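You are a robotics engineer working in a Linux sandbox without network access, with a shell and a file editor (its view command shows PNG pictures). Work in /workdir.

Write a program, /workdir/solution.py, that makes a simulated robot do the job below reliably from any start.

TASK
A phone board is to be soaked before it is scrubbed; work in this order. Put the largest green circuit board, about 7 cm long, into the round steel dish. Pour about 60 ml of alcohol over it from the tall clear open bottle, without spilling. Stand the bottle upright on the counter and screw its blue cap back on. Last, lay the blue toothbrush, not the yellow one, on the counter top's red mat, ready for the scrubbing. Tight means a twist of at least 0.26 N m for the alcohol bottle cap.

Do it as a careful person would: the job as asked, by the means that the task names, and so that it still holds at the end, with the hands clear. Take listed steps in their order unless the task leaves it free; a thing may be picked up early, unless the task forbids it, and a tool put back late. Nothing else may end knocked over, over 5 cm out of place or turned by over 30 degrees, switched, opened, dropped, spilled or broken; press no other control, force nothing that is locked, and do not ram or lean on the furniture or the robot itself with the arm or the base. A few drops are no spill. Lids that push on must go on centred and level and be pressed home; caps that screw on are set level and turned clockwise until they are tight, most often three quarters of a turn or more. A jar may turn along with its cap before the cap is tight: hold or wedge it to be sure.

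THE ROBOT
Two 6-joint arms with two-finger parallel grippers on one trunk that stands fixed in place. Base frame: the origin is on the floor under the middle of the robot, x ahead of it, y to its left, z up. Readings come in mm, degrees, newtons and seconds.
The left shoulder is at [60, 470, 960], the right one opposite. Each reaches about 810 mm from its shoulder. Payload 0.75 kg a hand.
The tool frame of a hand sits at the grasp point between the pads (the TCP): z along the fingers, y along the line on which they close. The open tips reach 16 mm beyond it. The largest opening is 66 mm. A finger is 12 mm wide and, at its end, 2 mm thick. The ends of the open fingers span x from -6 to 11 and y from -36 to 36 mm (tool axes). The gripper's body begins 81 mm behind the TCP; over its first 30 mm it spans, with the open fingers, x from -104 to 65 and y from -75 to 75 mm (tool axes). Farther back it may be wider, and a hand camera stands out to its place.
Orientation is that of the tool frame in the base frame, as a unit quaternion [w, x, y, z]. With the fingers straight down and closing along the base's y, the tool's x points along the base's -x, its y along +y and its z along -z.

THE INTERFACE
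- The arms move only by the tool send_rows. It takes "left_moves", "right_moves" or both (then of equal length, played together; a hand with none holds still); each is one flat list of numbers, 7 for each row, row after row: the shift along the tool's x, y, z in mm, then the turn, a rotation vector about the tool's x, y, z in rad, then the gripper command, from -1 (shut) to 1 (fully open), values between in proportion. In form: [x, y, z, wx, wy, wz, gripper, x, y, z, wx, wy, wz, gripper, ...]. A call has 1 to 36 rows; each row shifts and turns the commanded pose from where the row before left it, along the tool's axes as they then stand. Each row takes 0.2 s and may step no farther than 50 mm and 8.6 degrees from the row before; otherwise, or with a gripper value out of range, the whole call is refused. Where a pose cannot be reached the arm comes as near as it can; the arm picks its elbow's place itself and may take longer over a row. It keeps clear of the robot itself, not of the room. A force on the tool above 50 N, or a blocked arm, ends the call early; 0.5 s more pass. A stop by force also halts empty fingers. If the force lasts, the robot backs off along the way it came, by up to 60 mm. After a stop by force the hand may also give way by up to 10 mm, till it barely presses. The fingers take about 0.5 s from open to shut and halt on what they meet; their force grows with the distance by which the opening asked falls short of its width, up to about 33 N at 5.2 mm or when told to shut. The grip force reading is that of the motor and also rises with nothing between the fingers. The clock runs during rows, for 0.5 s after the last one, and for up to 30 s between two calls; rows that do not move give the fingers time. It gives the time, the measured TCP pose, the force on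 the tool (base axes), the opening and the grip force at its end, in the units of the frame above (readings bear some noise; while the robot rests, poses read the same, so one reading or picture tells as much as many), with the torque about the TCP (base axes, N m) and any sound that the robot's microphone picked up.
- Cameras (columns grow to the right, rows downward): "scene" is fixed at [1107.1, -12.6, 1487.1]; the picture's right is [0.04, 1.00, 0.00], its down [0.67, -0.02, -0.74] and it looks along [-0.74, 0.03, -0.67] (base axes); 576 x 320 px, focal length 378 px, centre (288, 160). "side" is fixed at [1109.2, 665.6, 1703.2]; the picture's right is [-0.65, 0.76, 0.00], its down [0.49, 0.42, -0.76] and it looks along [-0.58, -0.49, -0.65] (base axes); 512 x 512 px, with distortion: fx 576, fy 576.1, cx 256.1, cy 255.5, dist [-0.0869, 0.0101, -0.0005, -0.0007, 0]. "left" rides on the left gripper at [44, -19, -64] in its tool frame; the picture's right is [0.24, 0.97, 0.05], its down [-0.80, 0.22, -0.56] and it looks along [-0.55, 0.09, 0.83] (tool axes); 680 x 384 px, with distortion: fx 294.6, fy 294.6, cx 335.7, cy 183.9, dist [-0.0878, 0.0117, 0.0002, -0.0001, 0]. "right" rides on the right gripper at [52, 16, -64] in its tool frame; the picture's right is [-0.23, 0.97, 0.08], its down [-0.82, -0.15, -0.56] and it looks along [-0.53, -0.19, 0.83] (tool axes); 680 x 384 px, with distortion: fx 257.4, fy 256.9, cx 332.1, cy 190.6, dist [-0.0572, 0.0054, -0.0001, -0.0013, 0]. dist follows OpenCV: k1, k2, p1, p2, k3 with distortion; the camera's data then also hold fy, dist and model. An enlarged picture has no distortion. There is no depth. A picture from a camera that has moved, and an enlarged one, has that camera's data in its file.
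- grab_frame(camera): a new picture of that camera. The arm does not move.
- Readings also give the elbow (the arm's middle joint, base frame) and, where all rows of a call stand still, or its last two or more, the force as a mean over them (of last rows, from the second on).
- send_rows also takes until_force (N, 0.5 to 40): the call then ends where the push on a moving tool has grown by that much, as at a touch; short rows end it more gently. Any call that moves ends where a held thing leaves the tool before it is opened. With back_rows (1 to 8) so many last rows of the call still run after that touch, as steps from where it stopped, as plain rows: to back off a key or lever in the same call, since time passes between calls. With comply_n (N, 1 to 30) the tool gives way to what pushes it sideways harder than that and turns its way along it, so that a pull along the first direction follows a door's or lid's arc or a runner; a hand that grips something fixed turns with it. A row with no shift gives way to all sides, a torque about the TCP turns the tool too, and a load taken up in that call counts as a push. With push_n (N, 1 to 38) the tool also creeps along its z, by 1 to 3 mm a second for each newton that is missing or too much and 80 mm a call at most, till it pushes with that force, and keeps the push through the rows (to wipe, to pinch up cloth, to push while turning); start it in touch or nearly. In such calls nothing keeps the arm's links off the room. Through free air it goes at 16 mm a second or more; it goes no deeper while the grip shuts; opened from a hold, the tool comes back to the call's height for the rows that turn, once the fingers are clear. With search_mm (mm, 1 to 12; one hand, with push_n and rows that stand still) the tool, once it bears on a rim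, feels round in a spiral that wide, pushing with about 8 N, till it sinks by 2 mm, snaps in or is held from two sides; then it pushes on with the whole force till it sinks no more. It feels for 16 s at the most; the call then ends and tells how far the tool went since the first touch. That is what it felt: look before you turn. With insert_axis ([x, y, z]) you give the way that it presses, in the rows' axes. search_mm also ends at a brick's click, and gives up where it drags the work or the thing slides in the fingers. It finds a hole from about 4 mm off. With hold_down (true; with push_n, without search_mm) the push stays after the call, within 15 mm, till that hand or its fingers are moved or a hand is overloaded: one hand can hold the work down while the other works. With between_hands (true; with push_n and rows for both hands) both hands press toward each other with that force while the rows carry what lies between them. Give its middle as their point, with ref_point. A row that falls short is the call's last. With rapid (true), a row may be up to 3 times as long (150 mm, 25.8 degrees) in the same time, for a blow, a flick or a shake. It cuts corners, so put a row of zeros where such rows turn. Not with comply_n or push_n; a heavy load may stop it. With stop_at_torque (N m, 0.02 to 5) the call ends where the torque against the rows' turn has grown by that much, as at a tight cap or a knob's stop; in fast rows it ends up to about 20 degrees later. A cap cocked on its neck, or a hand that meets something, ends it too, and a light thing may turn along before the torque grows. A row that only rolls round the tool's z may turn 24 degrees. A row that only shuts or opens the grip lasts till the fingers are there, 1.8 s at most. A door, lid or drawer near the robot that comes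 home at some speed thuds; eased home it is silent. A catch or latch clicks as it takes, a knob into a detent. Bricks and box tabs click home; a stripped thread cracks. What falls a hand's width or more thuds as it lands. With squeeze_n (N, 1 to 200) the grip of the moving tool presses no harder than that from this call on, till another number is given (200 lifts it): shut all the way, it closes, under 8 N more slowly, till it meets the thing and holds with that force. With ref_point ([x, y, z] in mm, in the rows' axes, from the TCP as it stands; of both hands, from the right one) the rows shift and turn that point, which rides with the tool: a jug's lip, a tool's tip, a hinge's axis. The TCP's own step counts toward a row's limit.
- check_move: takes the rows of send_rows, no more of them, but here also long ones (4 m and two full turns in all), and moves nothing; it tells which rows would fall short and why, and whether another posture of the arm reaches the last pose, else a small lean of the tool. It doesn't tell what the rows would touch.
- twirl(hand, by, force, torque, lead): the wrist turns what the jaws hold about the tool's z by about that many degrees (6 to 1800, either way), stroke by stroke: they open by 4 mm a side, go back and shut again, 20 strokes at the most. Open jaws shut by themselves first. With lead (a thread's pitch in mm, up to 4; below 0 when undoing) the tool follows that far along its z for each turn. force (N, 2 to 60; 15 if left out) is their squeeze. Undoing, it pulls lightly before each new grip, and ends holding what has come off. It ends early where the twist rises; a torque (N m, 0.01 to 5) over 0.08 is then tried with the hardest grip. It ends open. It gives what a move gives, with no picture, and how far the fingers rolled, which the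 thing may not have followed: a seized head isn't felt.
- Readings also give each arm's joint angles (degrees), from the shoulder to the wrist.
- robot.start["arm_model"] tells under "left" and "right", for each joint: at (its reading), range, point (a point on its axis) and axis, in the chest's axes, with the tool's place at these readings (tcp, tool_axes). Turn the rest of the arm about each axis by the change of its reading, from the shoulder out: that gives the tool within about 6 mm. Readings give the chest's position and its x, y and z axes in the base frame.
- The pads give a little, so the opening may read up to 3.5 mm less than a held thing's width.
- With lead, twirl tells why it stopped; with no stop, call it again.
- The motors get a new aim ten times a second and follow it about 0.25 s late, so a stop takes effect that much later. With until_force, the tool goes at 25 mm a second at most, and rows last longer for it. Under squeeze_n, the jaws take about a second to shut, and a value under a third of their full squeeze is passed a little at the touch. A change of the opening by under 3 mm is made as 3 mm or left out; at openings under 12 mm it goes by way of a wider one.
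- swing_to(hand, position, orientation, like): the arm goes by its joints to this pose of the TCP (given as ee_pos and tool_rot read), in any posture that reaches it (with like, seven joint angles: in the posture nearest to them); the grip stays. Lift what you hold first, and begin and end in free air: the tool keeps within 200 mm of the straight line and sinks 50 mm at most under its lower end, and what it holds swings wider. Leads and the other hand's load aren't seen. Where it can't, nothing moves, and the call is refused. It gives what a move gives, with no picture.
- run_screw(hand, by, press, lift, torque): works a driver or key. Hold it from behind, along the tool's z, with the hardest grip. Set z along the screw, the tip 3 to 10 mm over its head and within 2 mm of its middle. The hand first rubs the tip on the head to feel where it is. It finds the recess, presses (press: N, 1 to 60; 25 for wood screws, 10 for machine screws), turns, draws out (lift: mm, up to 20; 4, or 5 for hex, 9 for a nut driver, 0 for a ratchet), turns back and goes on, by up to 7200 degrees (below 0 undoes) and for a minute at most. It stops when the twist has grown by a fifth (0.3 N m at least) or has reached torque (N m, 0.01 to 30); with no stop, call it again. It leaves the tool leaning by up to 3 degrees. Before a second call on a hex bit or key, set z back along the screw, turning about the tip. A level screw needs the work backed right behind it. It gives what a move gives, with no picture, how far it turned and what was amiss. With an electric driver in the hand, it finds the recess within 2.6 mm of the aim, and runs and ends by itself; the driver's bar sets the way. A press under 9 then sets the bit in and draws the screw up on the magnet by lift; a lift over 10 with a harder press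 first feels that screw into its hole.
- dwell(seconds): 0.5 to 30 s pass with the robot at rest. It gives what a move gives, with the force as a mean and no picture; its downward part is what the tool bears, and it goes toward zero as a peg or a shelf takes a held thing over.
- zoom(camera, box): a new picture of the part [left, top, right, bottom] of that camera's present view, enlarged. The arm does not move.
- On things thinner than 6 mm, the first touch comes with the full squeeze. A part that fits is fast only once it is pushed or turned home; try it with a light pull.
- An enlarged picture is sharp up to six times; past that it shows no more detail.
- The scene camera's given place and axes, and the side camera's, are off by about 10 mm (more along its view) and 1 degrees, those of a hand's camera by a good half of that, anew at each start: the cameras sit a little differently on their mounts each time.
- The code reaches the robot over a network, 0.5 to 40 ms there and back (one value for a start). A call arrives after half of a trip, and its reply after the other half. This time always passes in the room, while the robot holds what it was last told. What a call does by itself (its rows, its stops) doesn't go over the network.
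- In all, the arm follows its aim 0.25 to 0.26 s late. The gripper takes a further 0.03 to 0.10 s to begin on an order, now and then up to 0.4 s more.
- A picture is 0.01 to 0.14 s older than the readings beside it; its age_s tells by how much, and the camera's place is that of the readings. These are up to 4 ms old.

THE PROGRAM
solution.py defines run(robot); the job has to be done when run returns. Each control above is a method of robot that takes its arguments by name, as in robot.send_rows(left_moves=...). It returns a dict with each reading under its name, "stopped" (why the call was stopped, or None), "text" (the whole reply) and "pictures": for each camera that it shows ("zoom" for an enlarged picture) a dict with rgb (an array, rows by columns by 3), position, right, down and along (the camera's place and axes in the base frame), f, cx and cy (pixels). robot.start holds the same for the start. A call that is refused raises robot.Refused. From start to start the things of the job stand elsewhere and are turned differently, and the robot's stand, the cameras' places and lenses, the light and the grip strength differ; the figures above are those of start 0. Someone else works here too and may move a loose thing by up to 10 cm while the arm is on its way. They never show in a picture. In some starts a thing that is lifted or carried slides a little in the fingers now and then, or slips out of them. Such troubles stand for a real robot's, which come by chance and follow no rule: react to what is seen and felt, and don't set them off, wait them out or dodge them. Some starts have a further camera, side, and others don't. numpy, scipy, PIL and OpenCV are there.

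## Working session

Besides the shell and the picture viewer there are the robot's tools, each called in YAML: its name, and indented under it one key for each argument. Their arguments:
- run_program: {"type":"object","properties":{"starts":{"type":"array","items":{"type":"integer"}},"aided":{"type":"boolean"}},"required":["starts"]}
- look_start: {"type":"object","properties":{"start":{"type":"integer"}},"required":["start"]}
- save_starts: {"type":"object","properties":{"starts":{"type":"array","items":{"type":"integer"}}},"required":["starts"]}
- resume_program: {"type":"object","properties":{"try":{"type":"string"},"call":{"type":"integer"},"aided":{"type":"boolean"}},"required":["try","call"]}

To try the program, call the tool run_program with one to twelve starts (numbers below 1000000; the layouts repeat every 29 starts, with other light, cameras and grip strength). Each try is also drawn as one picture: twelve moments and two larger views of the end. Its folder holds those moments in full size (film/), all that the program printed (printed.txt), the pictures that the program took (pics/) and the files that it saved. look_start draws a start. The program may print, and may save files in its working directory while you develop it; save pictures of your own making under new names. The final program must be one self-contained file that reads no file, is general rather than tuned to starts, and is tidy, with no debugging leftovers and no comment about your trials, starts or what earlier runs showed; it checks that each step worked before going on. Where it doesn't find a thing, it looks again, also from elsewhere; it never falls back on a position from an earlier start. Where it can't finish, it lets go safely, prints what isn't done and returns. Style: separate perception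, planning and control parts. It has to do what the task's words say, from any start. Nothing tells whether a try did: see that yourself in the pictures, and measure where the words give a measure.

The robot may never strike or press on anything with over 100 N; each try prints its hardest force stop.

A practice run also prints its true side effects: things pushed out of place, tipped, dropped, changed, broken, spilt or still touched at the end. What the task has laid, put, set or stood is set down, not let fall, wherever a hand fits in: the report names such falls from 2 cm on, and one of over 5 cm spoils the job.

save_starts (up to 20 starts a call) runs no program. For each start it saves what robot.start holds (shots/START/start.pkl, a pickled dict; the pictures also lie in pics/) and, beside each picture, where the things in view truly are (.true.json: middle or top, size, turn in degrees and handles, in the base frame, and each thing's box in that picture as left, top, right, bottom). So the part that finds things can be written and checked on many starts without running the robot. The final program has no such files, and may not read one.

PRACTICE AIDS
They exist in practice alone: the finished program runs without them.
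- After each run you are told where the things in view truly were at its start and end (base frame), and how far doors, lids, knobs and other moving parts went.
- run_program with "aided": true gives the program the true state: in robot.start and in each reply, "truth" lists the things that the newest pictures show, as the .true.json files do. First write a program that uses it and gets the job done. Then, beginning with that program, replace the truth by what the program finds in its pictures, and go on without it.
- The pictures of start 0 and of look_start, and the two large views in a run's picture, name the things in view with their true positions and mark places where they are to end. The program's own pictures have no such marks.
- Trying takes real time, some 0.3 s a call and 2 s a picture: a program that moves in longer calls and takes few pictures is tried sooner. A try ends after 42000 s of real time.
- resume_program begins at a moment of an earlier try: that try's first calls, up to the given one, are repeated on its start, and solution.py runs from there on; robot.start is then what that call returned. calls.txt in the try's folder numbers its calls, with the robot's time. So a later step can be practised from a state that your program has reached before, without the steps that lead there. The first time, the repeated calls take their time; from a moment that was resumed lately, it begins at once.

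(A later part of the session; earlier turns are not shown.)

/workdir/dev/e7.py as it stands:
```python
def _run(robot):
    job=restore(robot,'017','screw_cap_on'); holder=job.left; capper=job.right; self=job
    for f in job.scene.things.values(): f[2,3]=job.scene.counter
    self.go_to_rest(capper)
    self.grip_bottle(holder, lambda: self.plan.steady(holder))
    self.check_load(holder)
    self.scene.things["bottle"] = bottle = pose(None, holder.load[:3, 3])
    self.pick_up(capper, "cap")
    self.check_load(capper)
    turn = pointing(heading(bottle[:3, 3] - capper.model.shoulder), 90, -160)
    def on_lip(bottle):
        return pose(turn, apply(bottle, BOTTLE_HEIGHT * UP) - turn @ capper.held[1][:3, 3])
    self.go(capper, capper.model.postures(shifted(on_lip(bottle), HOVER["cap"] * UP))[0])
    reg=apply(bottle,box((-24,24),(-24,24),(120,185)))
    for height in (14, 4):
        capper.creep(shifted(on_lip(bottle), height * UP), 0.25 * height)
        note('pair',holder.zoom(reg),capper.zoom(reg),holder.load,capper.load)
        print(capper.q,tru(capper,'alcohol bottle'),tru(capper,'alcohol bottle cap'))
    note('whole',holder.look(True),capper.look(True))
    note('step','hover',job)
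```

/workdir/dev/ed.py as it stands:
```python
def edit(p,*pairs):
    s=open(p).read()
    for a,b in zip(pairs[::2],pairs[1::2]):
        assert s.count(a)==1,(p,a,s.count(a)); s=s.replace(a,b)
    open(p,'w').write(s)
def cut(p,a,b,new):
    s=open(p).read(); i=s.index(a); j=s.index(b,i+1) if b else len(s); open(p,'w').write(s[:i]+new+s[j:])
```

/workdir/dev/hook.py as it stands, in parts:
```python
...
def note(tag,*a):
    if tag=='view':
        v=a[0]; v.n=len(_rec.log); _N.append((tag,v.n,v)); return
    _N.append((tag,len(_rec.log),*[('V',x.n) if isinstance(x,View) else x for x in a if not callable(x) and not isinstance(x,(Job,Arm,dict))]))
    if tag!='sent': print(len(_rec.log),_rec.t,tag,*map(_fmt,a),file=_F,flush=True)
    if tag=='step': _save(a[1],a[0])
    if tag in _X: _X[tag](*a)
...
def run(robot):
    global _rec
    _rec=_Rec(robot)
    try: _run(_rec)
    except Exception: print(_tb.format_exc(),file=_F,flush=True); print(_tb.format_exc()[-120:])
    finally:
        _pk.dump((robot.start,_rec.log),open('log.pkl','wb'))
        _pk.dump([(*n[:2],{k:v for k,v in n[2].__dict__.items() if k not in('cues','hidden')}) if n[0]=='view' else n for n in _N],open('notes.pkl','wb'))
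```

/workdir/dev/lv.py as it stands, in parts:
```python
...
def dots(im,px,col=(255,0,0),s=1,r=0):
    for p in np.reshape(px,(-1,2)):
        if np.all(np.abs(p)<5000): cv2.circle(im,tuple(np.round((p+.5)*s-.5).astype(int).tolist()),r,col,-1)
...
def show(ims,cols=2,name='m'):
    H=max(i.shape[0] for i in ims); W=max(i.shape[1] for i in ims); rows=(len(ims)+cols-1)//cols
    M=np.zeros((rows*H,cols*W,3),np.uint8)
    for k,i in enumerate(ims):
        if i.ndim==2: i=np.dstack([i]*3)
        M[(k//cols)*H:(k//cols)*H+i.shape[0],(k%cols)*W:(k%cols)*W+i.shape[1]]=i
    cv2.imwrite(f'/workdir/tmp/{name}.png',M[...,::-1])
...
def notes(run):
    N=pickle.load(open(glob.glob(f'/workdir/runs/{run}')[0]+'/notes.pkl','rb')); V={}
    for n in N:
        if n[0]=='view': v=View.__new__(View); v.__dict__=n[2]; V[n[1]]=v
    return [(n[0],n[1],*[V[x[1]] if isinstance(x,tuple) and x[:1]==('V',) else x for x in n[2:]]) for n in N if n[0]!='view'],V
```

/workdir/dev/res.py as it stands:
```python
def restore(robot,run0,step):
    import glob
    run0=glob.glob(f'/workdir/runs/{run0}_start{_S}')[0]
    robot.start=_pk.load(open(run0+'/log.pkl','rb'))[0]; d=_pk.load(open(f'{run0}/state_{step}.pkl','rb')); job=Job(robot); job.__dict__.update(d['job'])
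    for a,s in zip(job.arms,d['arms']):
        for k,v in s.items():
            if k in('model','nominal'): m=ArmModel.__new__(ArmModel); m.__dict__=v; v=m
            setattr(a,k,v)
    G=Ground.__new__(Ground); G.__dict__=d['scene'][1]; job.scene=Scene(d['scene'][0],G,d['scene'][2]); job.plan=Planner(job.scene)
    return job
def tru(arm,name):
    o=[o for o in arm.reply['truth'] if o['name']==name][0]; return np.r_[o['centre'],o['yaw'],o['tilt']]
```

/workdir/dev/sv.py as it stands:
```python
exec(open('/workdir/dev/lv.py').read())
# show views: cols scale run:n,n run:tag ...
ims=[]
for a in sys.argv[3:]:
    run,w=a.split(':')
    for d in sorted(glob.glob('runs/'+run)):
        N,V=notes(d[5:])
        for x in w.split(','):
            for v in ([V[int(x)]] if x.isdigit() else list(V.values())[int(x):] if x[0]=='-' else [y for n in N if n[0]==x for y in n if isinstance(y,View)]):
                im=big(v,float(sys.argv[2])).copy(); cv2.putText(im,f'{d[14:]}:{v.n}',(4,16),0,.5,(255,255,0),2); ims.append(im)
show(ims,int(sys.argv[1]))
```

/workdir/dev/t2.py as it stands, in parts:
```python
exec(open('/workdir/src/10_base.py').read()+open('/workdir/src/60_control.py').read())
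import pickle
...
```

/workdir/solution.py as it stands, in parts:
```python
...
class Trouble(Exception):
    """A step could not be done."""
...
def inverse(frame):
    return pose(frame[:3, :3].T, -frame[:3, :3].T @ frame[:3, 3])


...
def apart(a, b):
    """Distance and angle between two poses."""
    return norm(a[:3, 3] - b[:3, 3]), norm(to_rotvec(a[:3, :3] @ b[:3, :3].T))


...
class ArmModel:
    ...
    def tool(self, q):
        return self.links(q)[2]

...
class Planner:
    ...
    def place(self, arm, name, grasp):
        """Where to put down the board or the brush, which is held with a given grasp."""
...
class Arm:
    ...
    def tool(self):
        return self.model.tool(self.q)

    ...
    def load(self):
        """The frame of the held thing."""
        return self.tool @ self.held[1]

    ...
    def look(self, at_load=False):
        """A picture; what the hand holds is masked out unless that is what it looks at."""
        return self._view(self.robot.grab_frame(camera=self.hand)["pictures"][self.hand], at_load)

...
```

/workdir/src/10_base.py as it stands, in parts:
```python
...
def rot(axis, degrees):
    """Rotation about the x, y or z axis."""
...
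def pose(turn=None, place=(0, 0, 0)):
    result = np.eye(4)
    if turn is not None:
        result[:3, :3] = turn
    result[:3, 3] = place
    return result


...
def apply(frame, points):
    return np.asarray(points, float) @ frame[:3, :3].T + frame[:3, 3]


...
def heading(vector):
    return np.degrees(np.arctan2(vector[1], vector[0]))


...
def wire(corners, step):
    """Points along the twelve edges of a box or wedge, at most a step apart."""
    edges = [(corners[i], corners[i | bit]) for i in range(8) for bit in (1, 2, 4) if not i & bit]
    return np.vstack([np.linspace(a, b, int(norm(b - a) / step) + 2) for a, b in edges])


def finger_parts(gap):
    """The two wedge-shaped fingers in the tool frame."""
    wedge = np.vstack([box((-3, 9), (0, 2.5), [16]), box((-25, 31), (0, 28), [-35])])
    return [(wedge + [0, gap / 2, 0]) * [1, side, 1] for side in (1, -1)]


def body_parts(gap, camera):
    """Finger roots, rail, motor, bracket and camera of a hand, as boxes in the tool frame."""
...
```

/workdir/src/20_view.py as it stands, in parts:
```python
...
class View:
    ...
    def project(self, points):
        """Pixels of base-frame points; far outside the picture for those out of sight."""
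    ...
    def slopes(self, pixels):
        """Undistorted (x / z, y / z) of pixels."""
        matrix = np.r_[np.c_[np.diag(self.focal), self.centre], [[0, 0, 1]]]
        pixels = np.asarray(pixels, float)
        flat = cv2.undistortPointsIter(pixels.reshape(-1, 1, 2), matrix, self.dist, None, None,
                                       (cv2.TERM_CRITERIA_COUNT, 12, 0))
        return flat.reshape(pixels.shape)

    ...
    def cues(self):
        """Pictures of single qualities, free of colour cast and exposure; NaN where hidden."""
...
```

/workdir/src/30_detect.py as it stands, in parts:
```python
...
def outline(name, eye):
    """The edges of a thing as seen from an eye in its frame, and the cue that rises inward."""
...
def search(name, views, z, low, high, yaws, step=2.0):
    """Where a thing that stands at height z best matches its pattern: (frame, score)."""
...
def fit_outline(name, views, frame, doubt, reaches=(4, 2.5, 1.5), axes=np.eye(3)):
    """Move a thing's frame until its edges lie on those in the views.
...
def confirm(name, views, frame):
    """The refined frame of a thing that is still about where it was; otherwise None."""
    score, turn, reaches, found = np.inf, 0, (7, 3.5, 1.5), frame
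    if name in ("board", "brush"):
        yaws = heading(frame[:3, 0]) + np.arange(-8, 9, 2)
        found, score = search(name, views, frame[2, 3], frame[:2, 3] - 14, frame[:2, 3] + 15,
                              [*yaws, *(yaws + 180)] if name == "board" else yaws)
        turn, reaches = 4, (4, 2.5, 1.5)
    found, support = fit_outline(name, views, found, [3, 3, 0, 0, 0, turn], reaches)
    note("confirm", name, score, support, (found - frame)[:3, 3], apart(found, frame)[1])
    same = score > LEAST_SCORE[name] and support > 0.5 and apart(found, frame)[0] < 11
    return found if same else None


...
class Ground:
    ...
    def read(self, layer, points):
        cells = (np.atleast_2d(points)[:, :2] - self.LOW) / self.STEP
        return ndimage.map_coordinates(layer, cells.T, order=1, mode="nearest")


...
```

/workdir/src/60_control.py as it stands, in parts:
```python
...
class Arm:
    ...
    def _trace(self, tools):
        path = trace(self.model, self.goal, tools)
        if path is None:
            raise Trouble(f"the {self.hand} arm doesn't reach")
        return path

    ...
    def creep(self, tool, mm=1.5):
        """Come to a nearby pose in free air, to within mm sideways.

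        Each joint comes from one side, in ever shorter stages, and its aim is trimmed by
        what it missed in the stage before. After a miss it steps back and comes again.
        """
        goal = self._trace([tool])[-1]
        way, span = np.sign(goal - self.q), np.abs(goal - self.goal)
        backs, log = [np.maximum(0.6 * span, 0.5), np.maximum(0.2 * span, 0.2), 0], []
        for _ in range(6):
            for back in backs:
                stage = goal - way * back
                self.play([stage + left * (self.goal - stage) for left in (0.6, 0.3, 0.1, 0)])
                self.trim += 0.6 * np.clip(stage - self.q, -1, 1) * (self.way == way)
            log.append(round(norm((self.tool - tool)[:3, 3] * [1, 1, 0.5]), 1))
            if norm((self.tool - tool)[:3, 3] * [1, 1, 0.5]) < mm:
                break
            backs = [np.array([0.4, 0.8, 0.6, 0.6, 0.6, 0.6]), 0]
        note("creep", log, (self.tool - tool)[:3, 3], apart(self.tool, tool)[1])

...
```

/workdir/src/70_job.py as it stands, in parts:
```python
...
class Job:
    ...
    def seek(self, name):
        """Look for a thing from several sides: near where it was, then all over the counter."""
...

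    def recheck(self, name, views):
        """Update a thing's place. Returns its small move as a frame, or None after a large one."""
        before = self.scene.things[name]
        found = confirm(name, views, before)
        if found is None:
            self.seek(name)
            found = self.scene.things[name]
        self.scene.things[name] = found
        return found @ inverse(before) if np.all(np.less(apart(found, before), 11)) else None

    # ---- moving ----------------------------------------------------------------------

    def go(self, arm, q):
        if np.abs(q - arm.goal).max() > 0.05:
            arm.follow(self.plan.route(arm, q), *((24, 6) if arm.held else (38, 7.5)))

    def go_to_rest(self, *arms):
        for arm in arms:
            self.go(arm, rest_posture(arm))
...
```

View /workdir/tmp/m.png

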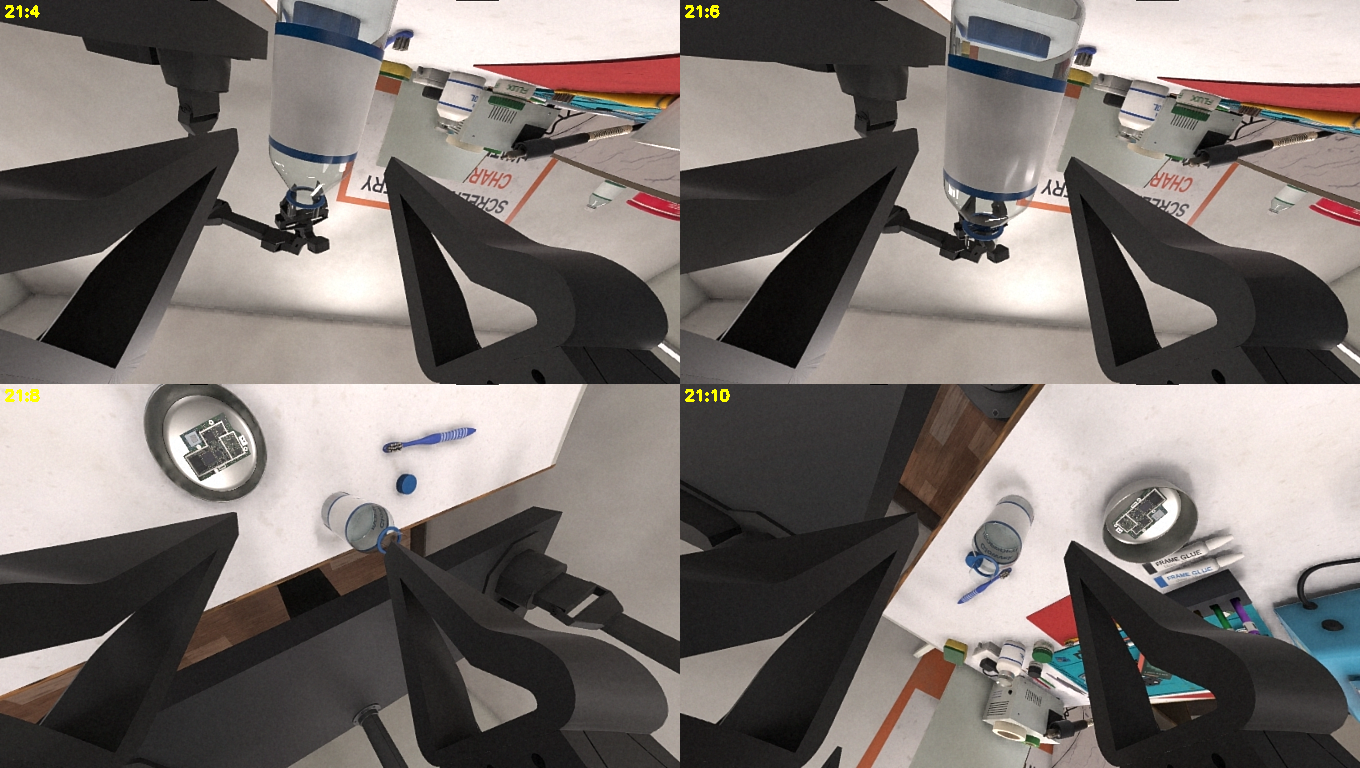

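```bash
cd /workdir && python - <<'E'
exec(open('/workdir/dev/ed.py').read())
edit('/workdir/src/30_detect.py','''    found, support = fit_outline(name, views, found, [3, 3, 0, 0, 0, turn], reaches)
''','''    doubt = [3, 3, 2 if name == "bottle" else 0, 0, 0, turn]
    found, support = fit_outline(name, views, found, doubt, reaches)
''')
cut('/workdir/src/70_job.py','    def recheck','    # ---- moving','''    def recheck(self, name, views):
        """Update a thing's place. Returns its small move as a frame; None if it had to be sought."""
        before = self.scene.things[name]
        found = confirm(name, views, before)
        if found is None:
            self.seek(name)
            return None
        self.scene.things[name] = found
        return found @ inverse(before)

''')
edit('/workdir/src/60_control.py','''        goal = self._trace([tool])[-1]
        way''','''        if np.any(np.greater(apart(self.tool, tool), (90, 25))):
            raise Trouble(f"the {self.hand} hand is far from where it should be")
        goal = self._trace([tool])[-1]
        way''')
E
cat src/*.py dev/hook.py dev/res.py dev/e7.py > solution.py
```

```text
(no output)
```

resume_program:
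  try: "017_start21"
  call: 117
  aided: true

```text
start 21: the program ran to its end; ended at 259 s after 36 calls; force stops 0; side effects: alcohol bottle is still touched; alcohol bottle/cap is still touched; picture: runs/019_start21/film.png
truly, at the start (base frame, mm): donor board middle [410.0, 194.0, 776.0], turned 96.0 degrees; steel wash dish middle [454.0, 71.0, 796.0], turned 65.0 degrees; alcohol bottle middle [317.0, -79.0, 848.0], turned 29.0 degrees; repair counter top [623.0, 127.0, 775.0], turned 90.0 degrees; old toothbrush middle [400.0, -235.0, 782.0], turned -93.0 degrees; red heat mat top [573.0, -116.0, 776.0], turned 90.0 degrees; alcohol bottle cap middle [347.0, -180.0, 782.0], turned 83.0 degrees; dispenser dish middle [593.0, -347.0, 873.0], slid to -0.0 (shut 0.0, open 5.0); alcohol dispenser middle [593.0, -347.0, 819.0], turned 120.0 degrees; flux tub lid middle [627.0, -269.0, 804.0], turned 75.0 degrees; flux tub middle [627.0, -269.0, 790.0], turned 75.0 degrees; toothbrush middle [634.0, -117.0, 784.0], turned 91.0 degrees; hot-air station plug middle [588.0, -433.0, 807.0], turned 90.0 degrees; cross screwdriver middle [621.0, 34.0, 831.0], turned 90.0 degrees; black glue cap middle [542.0, 124.0, 787.0], turned -90.0 degrees; black glue tube middle [542.0, 79.0, 782.0], turned -90.0 degrees
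truly, at the end (base frame, mm): donor board middle [455.0, 71.0, 780.0], turned 101.0 degrees; steel wash dish middle [454.0, 71.0, 796.0], turned 65.0 degrees; alcohol bottle middle [339.0, -57.0, 849.0], turned 22.0 degrees; repair counter top [623.0, 127.0, 775.0], turned 90.0 degrees; old toothbrush middle [358.0, -310.0, 782.0], turned -92.0 degrees; red heat mat top [573.0, -116.0, 776.0], turned 90.0 degrees; alcohol bottle cap middle [339.0, -54.0, 937.0], turned -121.0 degrees; black glue tube middle [542.0, 79.0, 782.0], turned -90.0 degrees; black glue cap middle [542.0, 124.0, 787.0], turned -90.0 degrees; clear glue tube middle [577.0, 80.0, 782.0], turned -90.0 degrees; cross screwdriver middle [621.0, 34.0, 831.0], turned 90.0 degrees; toothbrush middle [634.0, -117.0, 784.0], turned 91.0 degrees; clear glue cap middle [577.0, 124.0, 787.0], turned -90.0 degrees; star screwdriver middle [624.0, 59.0, 831.0], turned 90.0 degrees; screwdriver block middle [622.0, 69.0, 796.0], turned 90.0 degrees; tripoint screwdriver middle [623.0, 82.0, 831.0], turned 90.0 degrees
truly, parts that move: dispenser dish slides from 0 (shut) to 5 (open) mm: -0 at the start, -0 to -0 on the way, -0 at the end
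[  55.6   29.3   67.3    1.8   82.9 -158.7] [339. -57. 849.  22.   0.] [ 338.  -54.  946. -121.    1.]
[  55.6   29.4   68.7    1.7   81.1 -158.7] [339. -57. 849.  22.   0.] [ 339.  -54.  937. -121.    1.]
```

```bash
cd /workdir && export OMP_NUM_THREADS=1; cat runs/019_start21/notes.txt | cut -c1-200 | head -30; python dev/sv.py 3 0.7 019_start21:pair,whole
```

```text
4 217.9 confirm bottle inf 0.93 [-0.5 -3.4  2.9] 0.00
6 219.5 confirm bottle inf 0.96 [0.1 0.4 0.2] 0.00
9 224.2 creep [0.7] [-0.6  0.3 -0.6] 0.22
10 226.3 hold bottle 52.80 [70.4  0.6  8.7]
11 226.3 fingers bottle 0.90 [ 0.9  0.2 -0.8] [ 0.   1.9 -0.3]
14 230.4 confirm cap inf 1.00 [-0.4  1.3  0. ] 0.00
17 233.6 confirm cap inf 1.00 [0.3 0.1 0. ] 0.00
20 238.2 creep [0.5] [-0.4  0.3  0.1] 0.12
21 240.5 hold cap 28.40 [ 0.1 -0.5 19.1]
23 242.5 fingers cap 0.50 [ 0.1 -0.  -0.4] [0.  0.1 0. ]
27 254.7 creep [0.9] [-0.8  0.1 -1. ] 0.17
29 254.7 pair V28 V29 [337.9 -55.7 773.8] [337.1 -55.7 934.8]
32 259.3 creep [0.3] [-0.3  0.   0.4] 0.16
34 259.3 pair V33 V34 [337.9 -55.7 773.8] [337.7 -55.7 926.2]
36 259.3 whole V35 V36
36 259.3 step hover 
```

View /workdir/tmp/m.png

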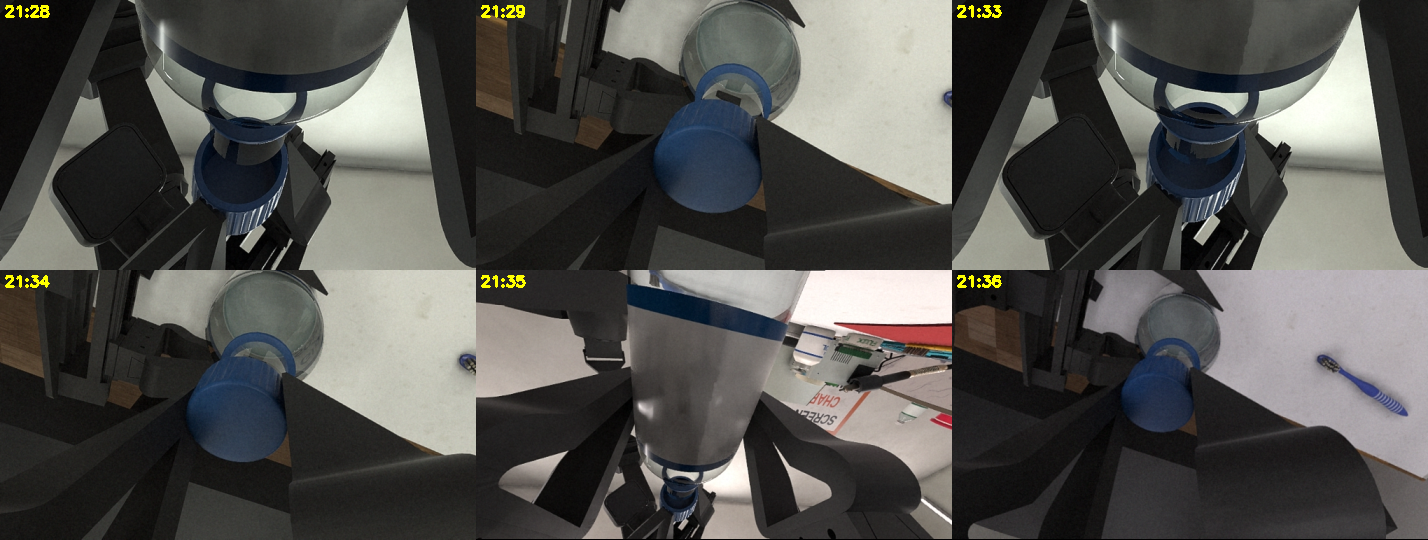

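```bash
cd /workdir && cat > dev/e8.py <<'E'
def _run(robot):
    job=restore(robot,'019','hover'); H=job.left; C=job.right
    def S(rows,**k):
        r=robot.send_rows(right_moves=[float(x) for row in rows for x in row],**k); C.read(r)
        extra=' / '.join(l for l in r['text'].split('\n') if not l.startswith(('left','right_','chest','truth','t:','right j')))[:260]
        print(r['t'],tru(C,'alcohol bottle cap'),tru(C,'alcohol bottle')[[0,1,3,4]],C.tool[:3,3],round(C.q[5],1),r['right_wrist_torque'][2],C.gap,extra,file=_F,flush=True); return r
    still=[0]*6+[-1]
    S([still]*3,push_n=8,search_mm=4)
    note('a',H.look(True),C.look(True))
    for i in range(11):
        r=S([[0,0,0,0,0,np.radians(6),-1]]*5,push_n=5,stop_at_torque=0.35,squeeze_n=200)
        if r['stopped']: break
    note('a',H.look(True),C.look(True))
    note('step','turned',job)
E
cat src/*.py dev/hook.py dev/res.py dev/e8.py > solution.py
```

```text
(no output)
```

resume_program:
  try: "019_start21"
  call: 153
  aided: true

```text
start 21: the program ran to its end; ended at 259 s after 0 calls; force stops 0; side effects: alcohol bottle is still touched; alcohol bottle/cap is still touched; picture: runs/020_start21/film.png
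truly, at the start (base frame, mm): donor board middle [410.0, 194.0, 776.0], turned 96.0 degrees; steel wash dish middle [454.0, 71.0, 796.0], turned 65.0 degrees; alcohol bottle middle [317.0, -79.0, 848.0], turned 29.0 degrees; repair counter top [623.0, 127.0, 775.0], turned 90.0 degrees; old toothbrush middle [400.0, -235.0, 782.0], turned -93.0 degrees; red heat mat top [573.0, -116.0, 776.0], turned 90.0 degrees; alcohol bottle cap middle [347.0, -180.0, 782.0], turned 83.0 degrees; dispenser dish middle [593.0, -347.0, 873.0], slid to -0.0 (shut 0.0, open 5.0); alcohol dispenser middle [593.0, -347.0, 819.0], turned 120.0 degrees; flux tub lid middle [627.0, -269.0, 804.0], turned 75.0 degrees; flux tub middle [627.0, -269.0, 790.0], turned 75.0 degrees; toothbrush middle [634.0, -117.0, 784.0], turned 91.0 degrees; hot-air station plug middle [588.0, -433.0, 807.0], turned 90.0 degrees; cross screwdriver middle [621.0, 34.0, 831.0], turned 90.0 degrees; black glue cap middle [542.0, 124.0, 787.0], turned -90.0 degrees; black glue tube middle [542.0, 79.0, 782.0], turned -90.0 degrees
truly, at the end (base frame, mm): donor board middle [455.0, 71.0, 780.0], turned 101.0 degrees; steel wash dish middle [454.0, 71.0, 796.0], turned 65.0 degrees; alcohol bottle middle [339.0, -57.0, 849.0], turned 22.0 degrees; repair counter top [623.0, 127.0, 775.0], turned 90.0 degrees; old toothbrush middle [358.0, -310.0, 782.0], turned -92.0 degrees; red heat mat top [573.0, -116.0, 776.0], turned 90.0 degrees; alcohol bottle cap middle [339.0, -54.0, 937.0], turned -121.0 degrees; black glue tube middle [542.0, 79.0, 782.0], turned -90.0 degrees; black glue cap middle [542.0, 124.0, 787.0], turned -90.0 degrees; clear glue tube middle [577.0, 80.0, 782.0], turned -90.0 degrees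; cross screwdriver middle [621.0, 34.0, 831.0], turned 90.0 degrees; toothbrush middle [634.0, -117.0, 784.0], turned 91.0 degrees; clear glue cap middle [577.0, 124.0, 787.0], turned -90.0 degrees; star screwdriver middle [624.0, 59.0, 831.0], turned 90.0 degrees; screwdriver block middle [622.0, 69.0, 796.0], turned 90.0 degrees; tripoint screwdriver middle [623.0, 82.0, 831.0], turned 90.0 degrees
truly, parts that move: dispenser dish slides from 0 (shut) to 5 (open) mm: -0 at the start, -0 to -0 on the way, -0 at the end
e_pose(start["pictures"][hand])
                                               ~~~~~~~~~~~~~~~~~^^^^^^
KeyError: 'left'
```

```bash
cd /workdir && export OMP_NUM_THREADS=1; cat runs/020_start21/notes.txt | cut -c1-400 | head -30; python dev/sv.py 2 1 020_start21:a
```

```text
Traceback (most recent call last):
  File "solution.py", line 1660, in run
    try: _run(_rec)
         ~~~~^^^^^^
  File "solution.py", line 1678, in _run
    job=restore(robot,'019','hover'); H=job.left; C=job.right
  File "solution.py", line 1668, in restore
    robot.start=_pk.load(open(run0+'/log.pkl','rb'))[0]; d=_pk.load(open(f'{run0}/state_{step}.pkl','rb')); job=Job(robot); job.__dict__.update(d['job'])
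                                                                                                                ~~~^^^^^^^
  File "solution.py", line 1337, in __init__
    self.arms = self.left, self.right = [Arm(robot, hand) for hand in HANDS]
                                         ~~~^^^^^^^^^^^^^
  File "solution.py", line 1116, in __init__
    self.nominal = ArmModel(robot.start, hand)
                   ~~~~~~~~^^^^^^^^^^^^^^^^^^^
  File "solution.py", line 127, in __init__
    self.mount = (inverse(tool) @ picture_pose(start["pictures"][hand])
                                               ~~~~~~~~~~~~~~~~~^^^^^^
KeyError: 'left'
Traceback (most recent call last):
  File "/workdir/dev/sv.py", line 11, in <module>
    show(ims,int(sys.argv[1]))
    ~~~~^^^^^^^^^^^^^^^^^^^^^^
  File "<string>", line 16, in show
ValueError: max() iterable argument is empty
```

```bash
cd /workdir && sed -i 's/_pk.dump((robot.start,_rec.log)/_pk.dump((_rec.start,_rec.log)/' dev/hook.py && python - <<'E'
import pickle
a=pickle.load(open('runs/017_start21/log.pkl','rb')); b=pickle.load(open('runs/019_start21/log.pkl','rb')); pickle.dump((a[0],b[1]),open('runs/019_start21/log.pkl','wb'))
E
cat src/*.py dev/hook.py dev/res.py dev/e8.py > solution.py
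```

```text
(no output)
```

resume_program:
  try: "019_start21"
  call: 153
  aided: true

```text
start 21: the program ran to its end; ended at 288 s after 15 calls; force stops 0; side effects: alcohol bottle is still touched; alcohol bottle/cap is still touched; picture: runs/021_start21/film.png
truly, at the start (base frame, mm): donor board middle [410.0, 194.0, 776.0], turned 96.0 degrees; steel wash dish middle [454.0, 71.0, 796.0], turned 65.0 degrees; alcohol bottle middle [317.0, -79.0, 848.0], turned 29.0 degrees; repair counter top [623.0, 127.0, 775.0], turned 90.0 degrees; old toothbrush middle [400.0, -235.0, 782.0], turned -93.0 degrees; red heat mat top [573.0, -116.0, 776.0], turned 90.0 degrees; alcohol bottle cap middle [347.0, -180.0, 782.0], turned 83.0 degrees; dispenser dish middle [593.0, -347.0, 873.0], slid to -0.0 (shut 0.0, open 5.0); alcohol dispenser middle [593.0, -347.0, 819.0], turned 120.0 degrees; flux tub lid middle [627.0, -269.0, 804.0], turned 75.0 degrees; flux tub middle [627.0, -269.0, 790.0], turned 75.0 degrees; toothbrush middle [634.0, -117.0, 784.0], turned 91.0 degrees; hot-air station plug middle [588.0, -433.0, 807.0], turned 90.0 degrees; cross screwdriver middle [621.0, 34.0, 831.0], turned 90.0 degrees; black glue cap middle [542.0, 124.0, 787.0], turned -90.0 degrees; black glue tube middle [542.0, 79.0, 782.0], turned -90.0 degrees
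truly, at the end (base frame, mm): donor board middle [455.0, 71.0, 780.0], turned 101.0 degrees; steel wash dish middle [454.0, 71.0, 796.0], turned 65.0 degrees; alcohol bottle middle [339.0, -58.0, 849.0], turned 20.0 degrees; repair counter top [623.0, 127.0, 775.0], turned 90.0 degrees; old toothbrush middle [358.0, -310.0, 782.0], turned -92.0 degrees; red heat mat top [573.0, -116.0, 776.0], turned 90.0 degrees; alcohol bottle cap middle [337.0, -58.0, 918.0], turned -29.0 degrees; black glue tube middle [542.0, 79.0, 782.0], turned -90.0 degrees; black glue cap middle [542.0, 124.0, 787.0], turned -90.0 degrees; clear glue tube middle [577.0, 80.0, 782.0], turned -90.0 degrees; cross screwdriver middle [621.0, 34.0, 831.0], turned 90.0 degrees; toothbrush middle [634.0, -117.0, 784.0], turned 91.0 degrees; clear glue cap middle [577.0, 124.0, 787.0], turned -90.0 degrees; star screwdriver middle [624.0, 59.0, 831.0], turned 90.0 degrees; screwdriver block middle [622.0, 69.0, 796.0], turned 90.0 degrees; tripoint screwdriver middle [623.0, 82.0, 831.0], turned 90.0 degrees
truly, parts that move: dispenser dish slides from 0 (shut) to 5 (open) mm: -0 at the start, -0 to -0 on the way, -0 at the end
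```

```bash
cd /workdir && export OMP_NUM_THREADS=1; cat runs/021_start21/notes.txt | cut -c1-400 | head -30; python dev/sv.py 2 1 021_start21:a
```

```text
273.3 [ 337.  -61.  921. -120.    2.] [338. -59.  22.   1.] [336.3 -62.  929.1] -159.5 0.01 28.4 the right tool went since the first touch: [-1.7, -6.8, -9.3] / stopped in row 3 (right hand): it sank and bears again, or is held from two sides; the commanded pose is now the measured one
3 273.3 a V2 V3
274.9 [ 338.  -60.  921. -149.    2.] [339. -58.  22.   1.] [336.7 -61.1 929. ] -130.1 0.06 28.1 
276.4 [ 338.  -60.  921. -179.    2.] [339. -58.  22.   1.] [336.6 -60.7 928.7] -99.7 0.08 28.1 
277.9 [338. -60. 920. 151.   2.] [339. -59.  22.   1.] [336.6 -60.5 928.4] -69.9 0.03 28.1 
279.4 [337. -60. 920. 121.   2.] [338. -59.  22.   2.] [336.6 -60.3 928.1] -40.0 0.1 28.1 
280.9 [338. -60. 920.  91.   2.] [339. -59.  22.   2.] [337.3 -60.5 927.7] -10.0 0.08 28.1 
282.4 [338. -60. 920.  61.   2.] [338. -59.  22.   2.] [337.6 -60.8 927.4] 19.8 0.09 28.1 
284.0 [338. -60. 919.  31.   2.] [339. -58.  22.   1.] [338.2 -60.9 926.9] 49.9 0.07 28.1 
285.5 [338. -60. 919.   1.   2.] [339. -58.  22.   1.] [338.2 -61.2 926.7] 79.9 0.03 28.1 
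287.0 [338. -60. 918. -29.   2.] [339. -58.  22.   1.] [337.6 -61.7 926.3] 109.5 0.15 28.1 
288.1 [337. -58. 918. -29.   1.] [339. -58.  20.   1.] [336.8 -59.8 926.3] 113.7 -0.14 28.1 stopped in row 3 (right hand): the torque grew by the amount asked; the commanded pose is now the measured one
15 288.1 a V14 V15
15 288.1 step turned 
```

```bash
cd /workdir && cat > dev/e9.py <<'E'
def _run(robot):
    job=restore(robot,'021','turned'); H=job.left; C=job.right
    def S(rows,**k):
        r=robot.send_rows(right_moves=[float(x) for row in rows for x in row],**k); C.read(r)
        extra=' / '.join(l for l in r['text'].split('\n') if not l.startswith(('left','right_','chest','truth','t:','right j')))[:260]
        print(tru(C,'alcohol bottle cap')[2:4],tru(C,'alcohol bottle')[[3,4]],round(C.q[5],1),r['right_wrist_torque'][2],r['left_wrist_torque'][2],r['right_finger_force'],extra,file=_F,flush=True); return r
    T=lambda d:[[0,0,0,0,0,np.radians(d),-1],[0]*6+[-1]]
    for i in range(7): S(T(-1.5))
    print('fwd',file=_F)
    for i in range(18): S(T(1.5 if i<12 else 3))
    print('back',file=_F)
    for i in range(12): S(T(-2))
E
cat src/*.py dev/hook.py dev/res.py dev/e9.py > solution.py
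```

```text
(no output)
```

resume_program:
  try: "021_start21"
  call: 168
  aided: true

```text
start 21: the program ran to its end; ended at 322 s after 37 calls; force stops 0; side effects: alcohol bottle is still touched; alcohol bottle/cap is still touched; picture: runs/022_start21/film.png
truly, at the start (base frame, mm): donor board middle [410.0, 194.0, 776.0], turned 96.0 degrees; steel wash dish middle [454.0, 71.0, 796.0], turned 65.0 degrees; alcohol bottle middle [317.0, -79.0, 848.0], turned 29.0 degrees; repair counter top [623.0, 127.0, 775.0], turned 90.0 degrees; old toothbrush middle [400.0, -235.0, 782.0], turned -93.0 degrees; red heat mat top [573.0, -116.0, 776.0], turned 90.0 degrees; alcohol bottle cap middle [347.0, -180.0, 782.0], turned 83.0 degrees; dispenser dish middle [593.0, -347.0, 873.0], slid to -0.0 (shut 0.0, open 5.0); alcohol dispenser middle [593.0, -347.0, 819.0], turned 120.0 degrees; flux tub lid middle [627.0, -269.0, 804.0], turned 75.0 degrees; flux tub middle [627.0, -269.0, 790.0], turned 75.0 degrees; toothbrush middle [634.0, -117.0, 784.0], turned 91.0 degrees; hot-air station plug middle [588.0, -433.0, 807.0], turned 90.0 degrees; cross screwdriver middle [621.0, 34.0, 831.0], turned 90.0 degrees; black glue cap middle [542.0, 124.0, 787.0], turned -90.0 degrees; black glue tube middle [542.0, 79.0, 782.0], turned -90.0 degrees
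truly, at the end (base frame, mm): donor board middle [455.0, 71.0, 780.0], turned 101.0 degrees; steel wash dish middle [454.0, 71.0, 796.0], turned 65.0 degrees; alcohol bottle middle [336.0, -58.0, 849.0], turned 18.0 degrees; repair counter top [623.0, 127.0, 775.0], turned 90.0 degrees; old toothbrush middle [358.0, -310.0, 782.0], turned -92.0 degrees; red heat mat top [573.0, -116.0, 776.0], turned 90.0 degrees; alcohol bottle cap middle [336.0, -60.0, 919.0], turned -16.0 degrees; black glue tube middle [542.0, 79.0, 782.0], turned -90.0 degrees; black glue cap middle [542.0, 124.0, 787.0], turned -90.0 degrees; clear glue tube middle [577.0, 80.0, 782.0], turned -90.0 degrees; cross screwdriver middle [621.0, 34.0, 831.0], turned 90.0 degrees; toothbrush middle [634.0, -117.0, 784.0], turned 91.0 degrees; clear glue cap middle [577.0, 124.0, 787.0], turned -90.0 degrees; star screwdriver middle [624.0, 59.0, 831.0], turned 90.0 degrees; screwdriver block middle [622.0, 69.0, 796.0], turned 90.0 degrees; tripoint screwdriver middle [623.0, 82.0, 831.0], turned 90.0 degrees
truly, parts that move: dispenser dish slides from 0 (shut) to 5 (open) mm: -0 at the start, -0 to -0 on the way, -0 at the end
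```

```bash
cd /workdir && export OMP_NUM_THREADS=1; cat runs/022_start21/notes.txt | cut -c1-200 | head -50
```

```text
[918. -28.] [20.  1.] 112.1 -0.2 0.11 31.9 
[918. -26.] [20.  1.] 110.7 -0.12 0.14 31.8 
[918. -25.] [20.  1.] 109.0 -0.14 0.17 31.8 
[919. -23.] [20.  1.] 107.6 -0.13 0.18 31.4 
[919. -22.] [20.  1.] 106.2 -0.16 0.17 31.9 
[919. -20.] [20.  1.] 104.7 -0.17 0.15 31.7 
[919. -19.] [20.  1.] 103.1 -0.11 0.09 32.1 
fwd
[919. -19.] [20.  1.] 103.2 0.09 0.07 32.0 
[919. -20.] [20.  1.] 104.9 0.13 0.1 32.1 
[919. -22.] [20.  1.] 106.2 0.17 -0.06 32.2 
[919. -23.] [20.  1.] 107.4 0.18 -0.05 32.3 
[919. -25.] [20.  1.] 109.1 0.18 0.1 32.3 
[918. -26.] [20.  1.] 110.7 0.09 0.04 31.4 
[918. -27.] [20.  1.] 111.8 0.16 0.12 32.1 
[918. -29.] [20.  1.] 113.8 0.1 0.02 32.4 
[918. -31.] [20.  1.] 114.9 0.2 0.04 31.3 
[918. -32.] [20.  1.] 116.4 0.27 -0.02 32.3 
[918. -32.] [20.  1.] 116.8 0.48 -0.15 31.9 
[918. -33.] [19.  1.] 117.8 0.59 -0.29 31.8 
[918. -35.] [18.  1.] 119.4 1.05 -0.7 32.3 
[918. -35.] [18.  1.] 121.9 1.16 -0.83 32.0 
[918. -35.] [18.  2.] 125.4 1.07 -0.82 32.5 
[919. -35.] [18.  2.] 128.2 1.06 -0.9 32.8 
[919. -35.] [18.  2.] 132.8 0.76 -0.67 32.9 
[919. -35.] [18.  2.] 135.0 0.84 -0.65 31.9 
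back
[919. -35.] [18.  2.] 134.9 0.44 -0.41 32.4 
[919. -34.] [18.  2.] 134.3 0.05 -0.25 32.0 
[919. -33.] [18.  2.] 132.9 -0.15 -0.18 32.1 
[919. -31.] [18.  2.] 131.1 -0.17 -0.2 32.2 
[919. -30.] [18.  2.] 129.1 -0.15 -0.18 31.8 
[919. -27.] [18.  2.] 126.8 -0.09 -0.19 31.7 
[919. -25.] [18.  2.] 124.9 -0.14 -0.17 32.1 
[919. -24.] [18.  2.] 123.0 -0.08 -0.18 31.5 
[919. -21.] [18.  2.] 120.8 -0.08 -0.19 31.9 
[919. -20.] [18.  2.] 119.0 -0.12 -0.19 31.7 
[919. -17.] [18.  2.] 116.9 -0.12 -0.2 32.1 
[919. -16.] [18.  2.] 115.0 -0.08 -0.16 32.1 
```

View /workdir/tmp/m.png

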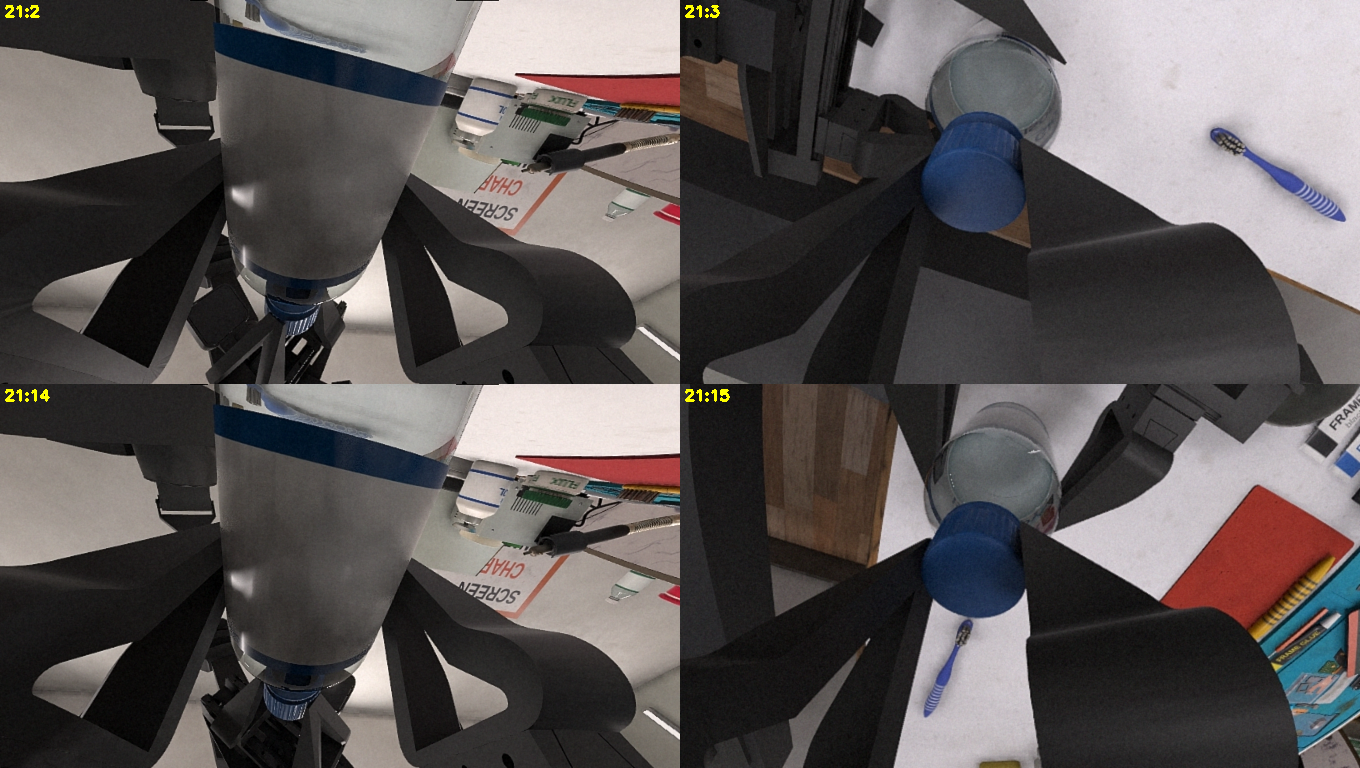

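```bash
cd /workdir && export OMP_NUM_THREADS=1 && cat > tmp/a.py <<'E'
exec(open('/workdir/dev/lv.py').read())
N,V=notes('017_start21'); ims=[]
for n,F in ((178,pose(rot('z',-91.2),[357,-312,772])),(181,pose(rot('z',-91.2),[357,-312,772])),(205,pose(rot('z',-87.5),[573.9,-119.4,774]))):
    v=V[n]; im=v.rgb.copy(); dots(im,v.project(apply(F,outline('brush',[0,0,100])[1][:,0])),r=1); c=v.cues['blue']; ims+=[im,np.nan_to_num(c*255,nan=90).astype(np.uint8)]
    yaws = heading(F[:3, 0]) + np.arange(-8, 9, 2); f,s=search('brush',[v],F[2,3],F[:2,3]-14,F[:2,3]+15,yaws); print(s,f[:3,3],confirm('brush',[v],F) is not None)
show(ims,2)
E
python tmp/a.py
```

```text
0.7762966 [ 357. -308.  772.] True
-0.05522594 [ 359. -326.  772.] False
0.00963372 [ 575.9 -133.4  774. ] False
```

View /workdir/tmp/m.png

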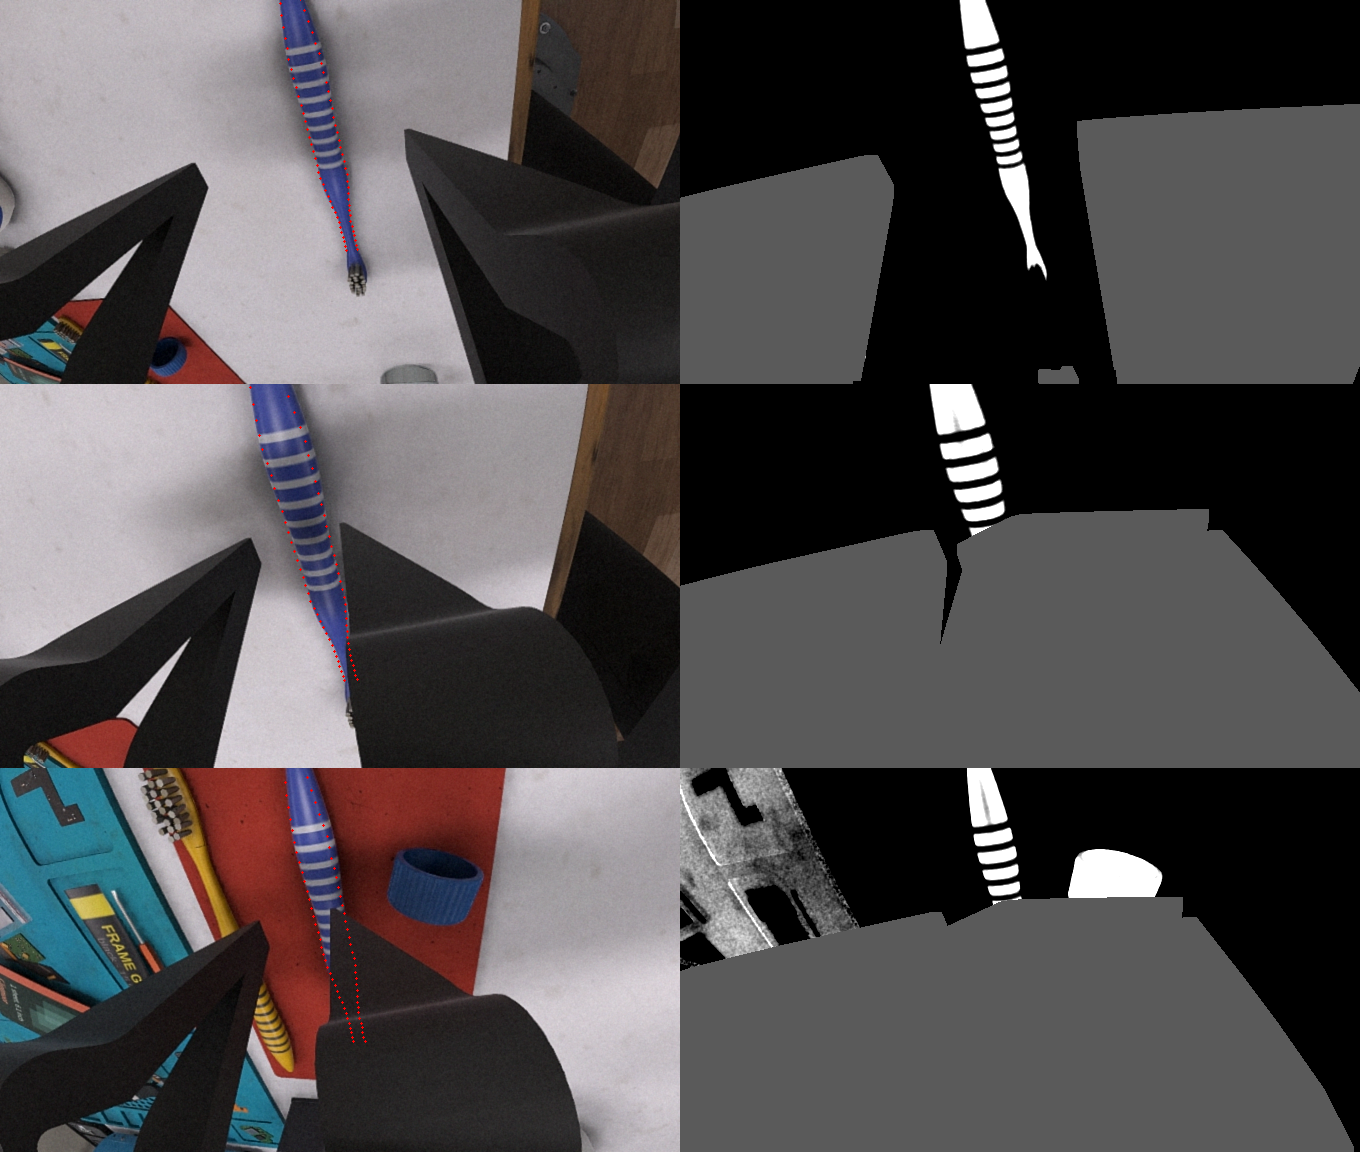

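```bash
cd /workdir && export OMP_NUM_THREADS=1 && cat > tmp/a.py <<'E'
exec(open('/workdir/dev/lv.py').read())
N,V=notes('017_start21'); d=pickle.load(open('runs/017_start21/state_pour.pkl','rb')); M=d['arms'][1]['model']['mount']; print(M[:3,3],d['arms'][1]['nominal']['mount'][:3,3])
for n,px,s in ((178,(407,130),1),(178,(510,235),1),(178,(205,188),-1),(178,(192,163),-1),(181,(341,139),1),(181,(346,253),1),(181,(259,180),-1),(181,(250,154),-1),(181,(213,383),-1),(205,(331,140),1),(205,(322,254),1),(205,(318,330),1)):
    v=V[n]; r=M[:3,:3]@np.r_[v.slopes([px])[0],1]; t=(s*v.gap/2-M[1,3])/r[1]; print(n,v.gap,px,M[:3,3]+t*r, r/r[2])
ims=[]
for n in (178,181,205,143):
    v=V[n]; im=np.clip(v.rgb*1.6,0,255).astype(np.uint8); T=v.frame@inverse(M)
    for p in finger_parts(v.gap): dots(im,v.project(apply(T,wire(p,1))),r=1)
    for p in body_parts(v.gap,0)[:2]: dots(im,v.project(apply(T,wire(p,1))),(0,255,0),r=1)
    ims.append(im)
show(ims,2)
E
python tmp/a.py
```

```text
[ 49.04  26.07 -66.86] [ 44.92  17.9  -66.52]
178 66.1 (407, 130) [13.97 33.05  3.6 ] [-0.5  0.1  1. ]
178 66.1 (510, 235) [ 34.52  33.05 -53.46] [-1.08  0.52  1.  ]
178 66.1 (205, 188) [ -1.07 -33.05  14.83] [-0.61 -0.72  1.  ]
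178 66.1 (192, 163) [  8.58 -33.05  15.2 ] [-0.49 -0.72  1.  ]
181 28.1 (341, 139) [ 4.9  14.05 22.67] [-0.49 -0.13  1.  ]
181 28.1 (346, 253) [ -8.8   14.05 -13.39] [-1.08 -0.22  1.  ]
181 28.1 (259, 180) [ -1.34 -14.05  15.3 ] [-0.61 -0.49  1.  ]
181 28.1 (250, 154) [  7.73 -14.05  16.58] [-0.5  -0.48  1.  ]
181 28.1 (213, 383) [-13.3  -14.05 -41.64] [-2.47 -1.59  1.  ]
205 22.3 (331, 140) [ 6.04 11.15 20.76] [-0.49 -0.17  1.  ]
205 22.3 (322, 254) [  1.9   11.15 -22.86] [-1.07 -0.34  1.  ]
205 22.3 (318, 330) [ -0.76  11.15 -38.32] [-1.74 -0.52  1.  ]
```

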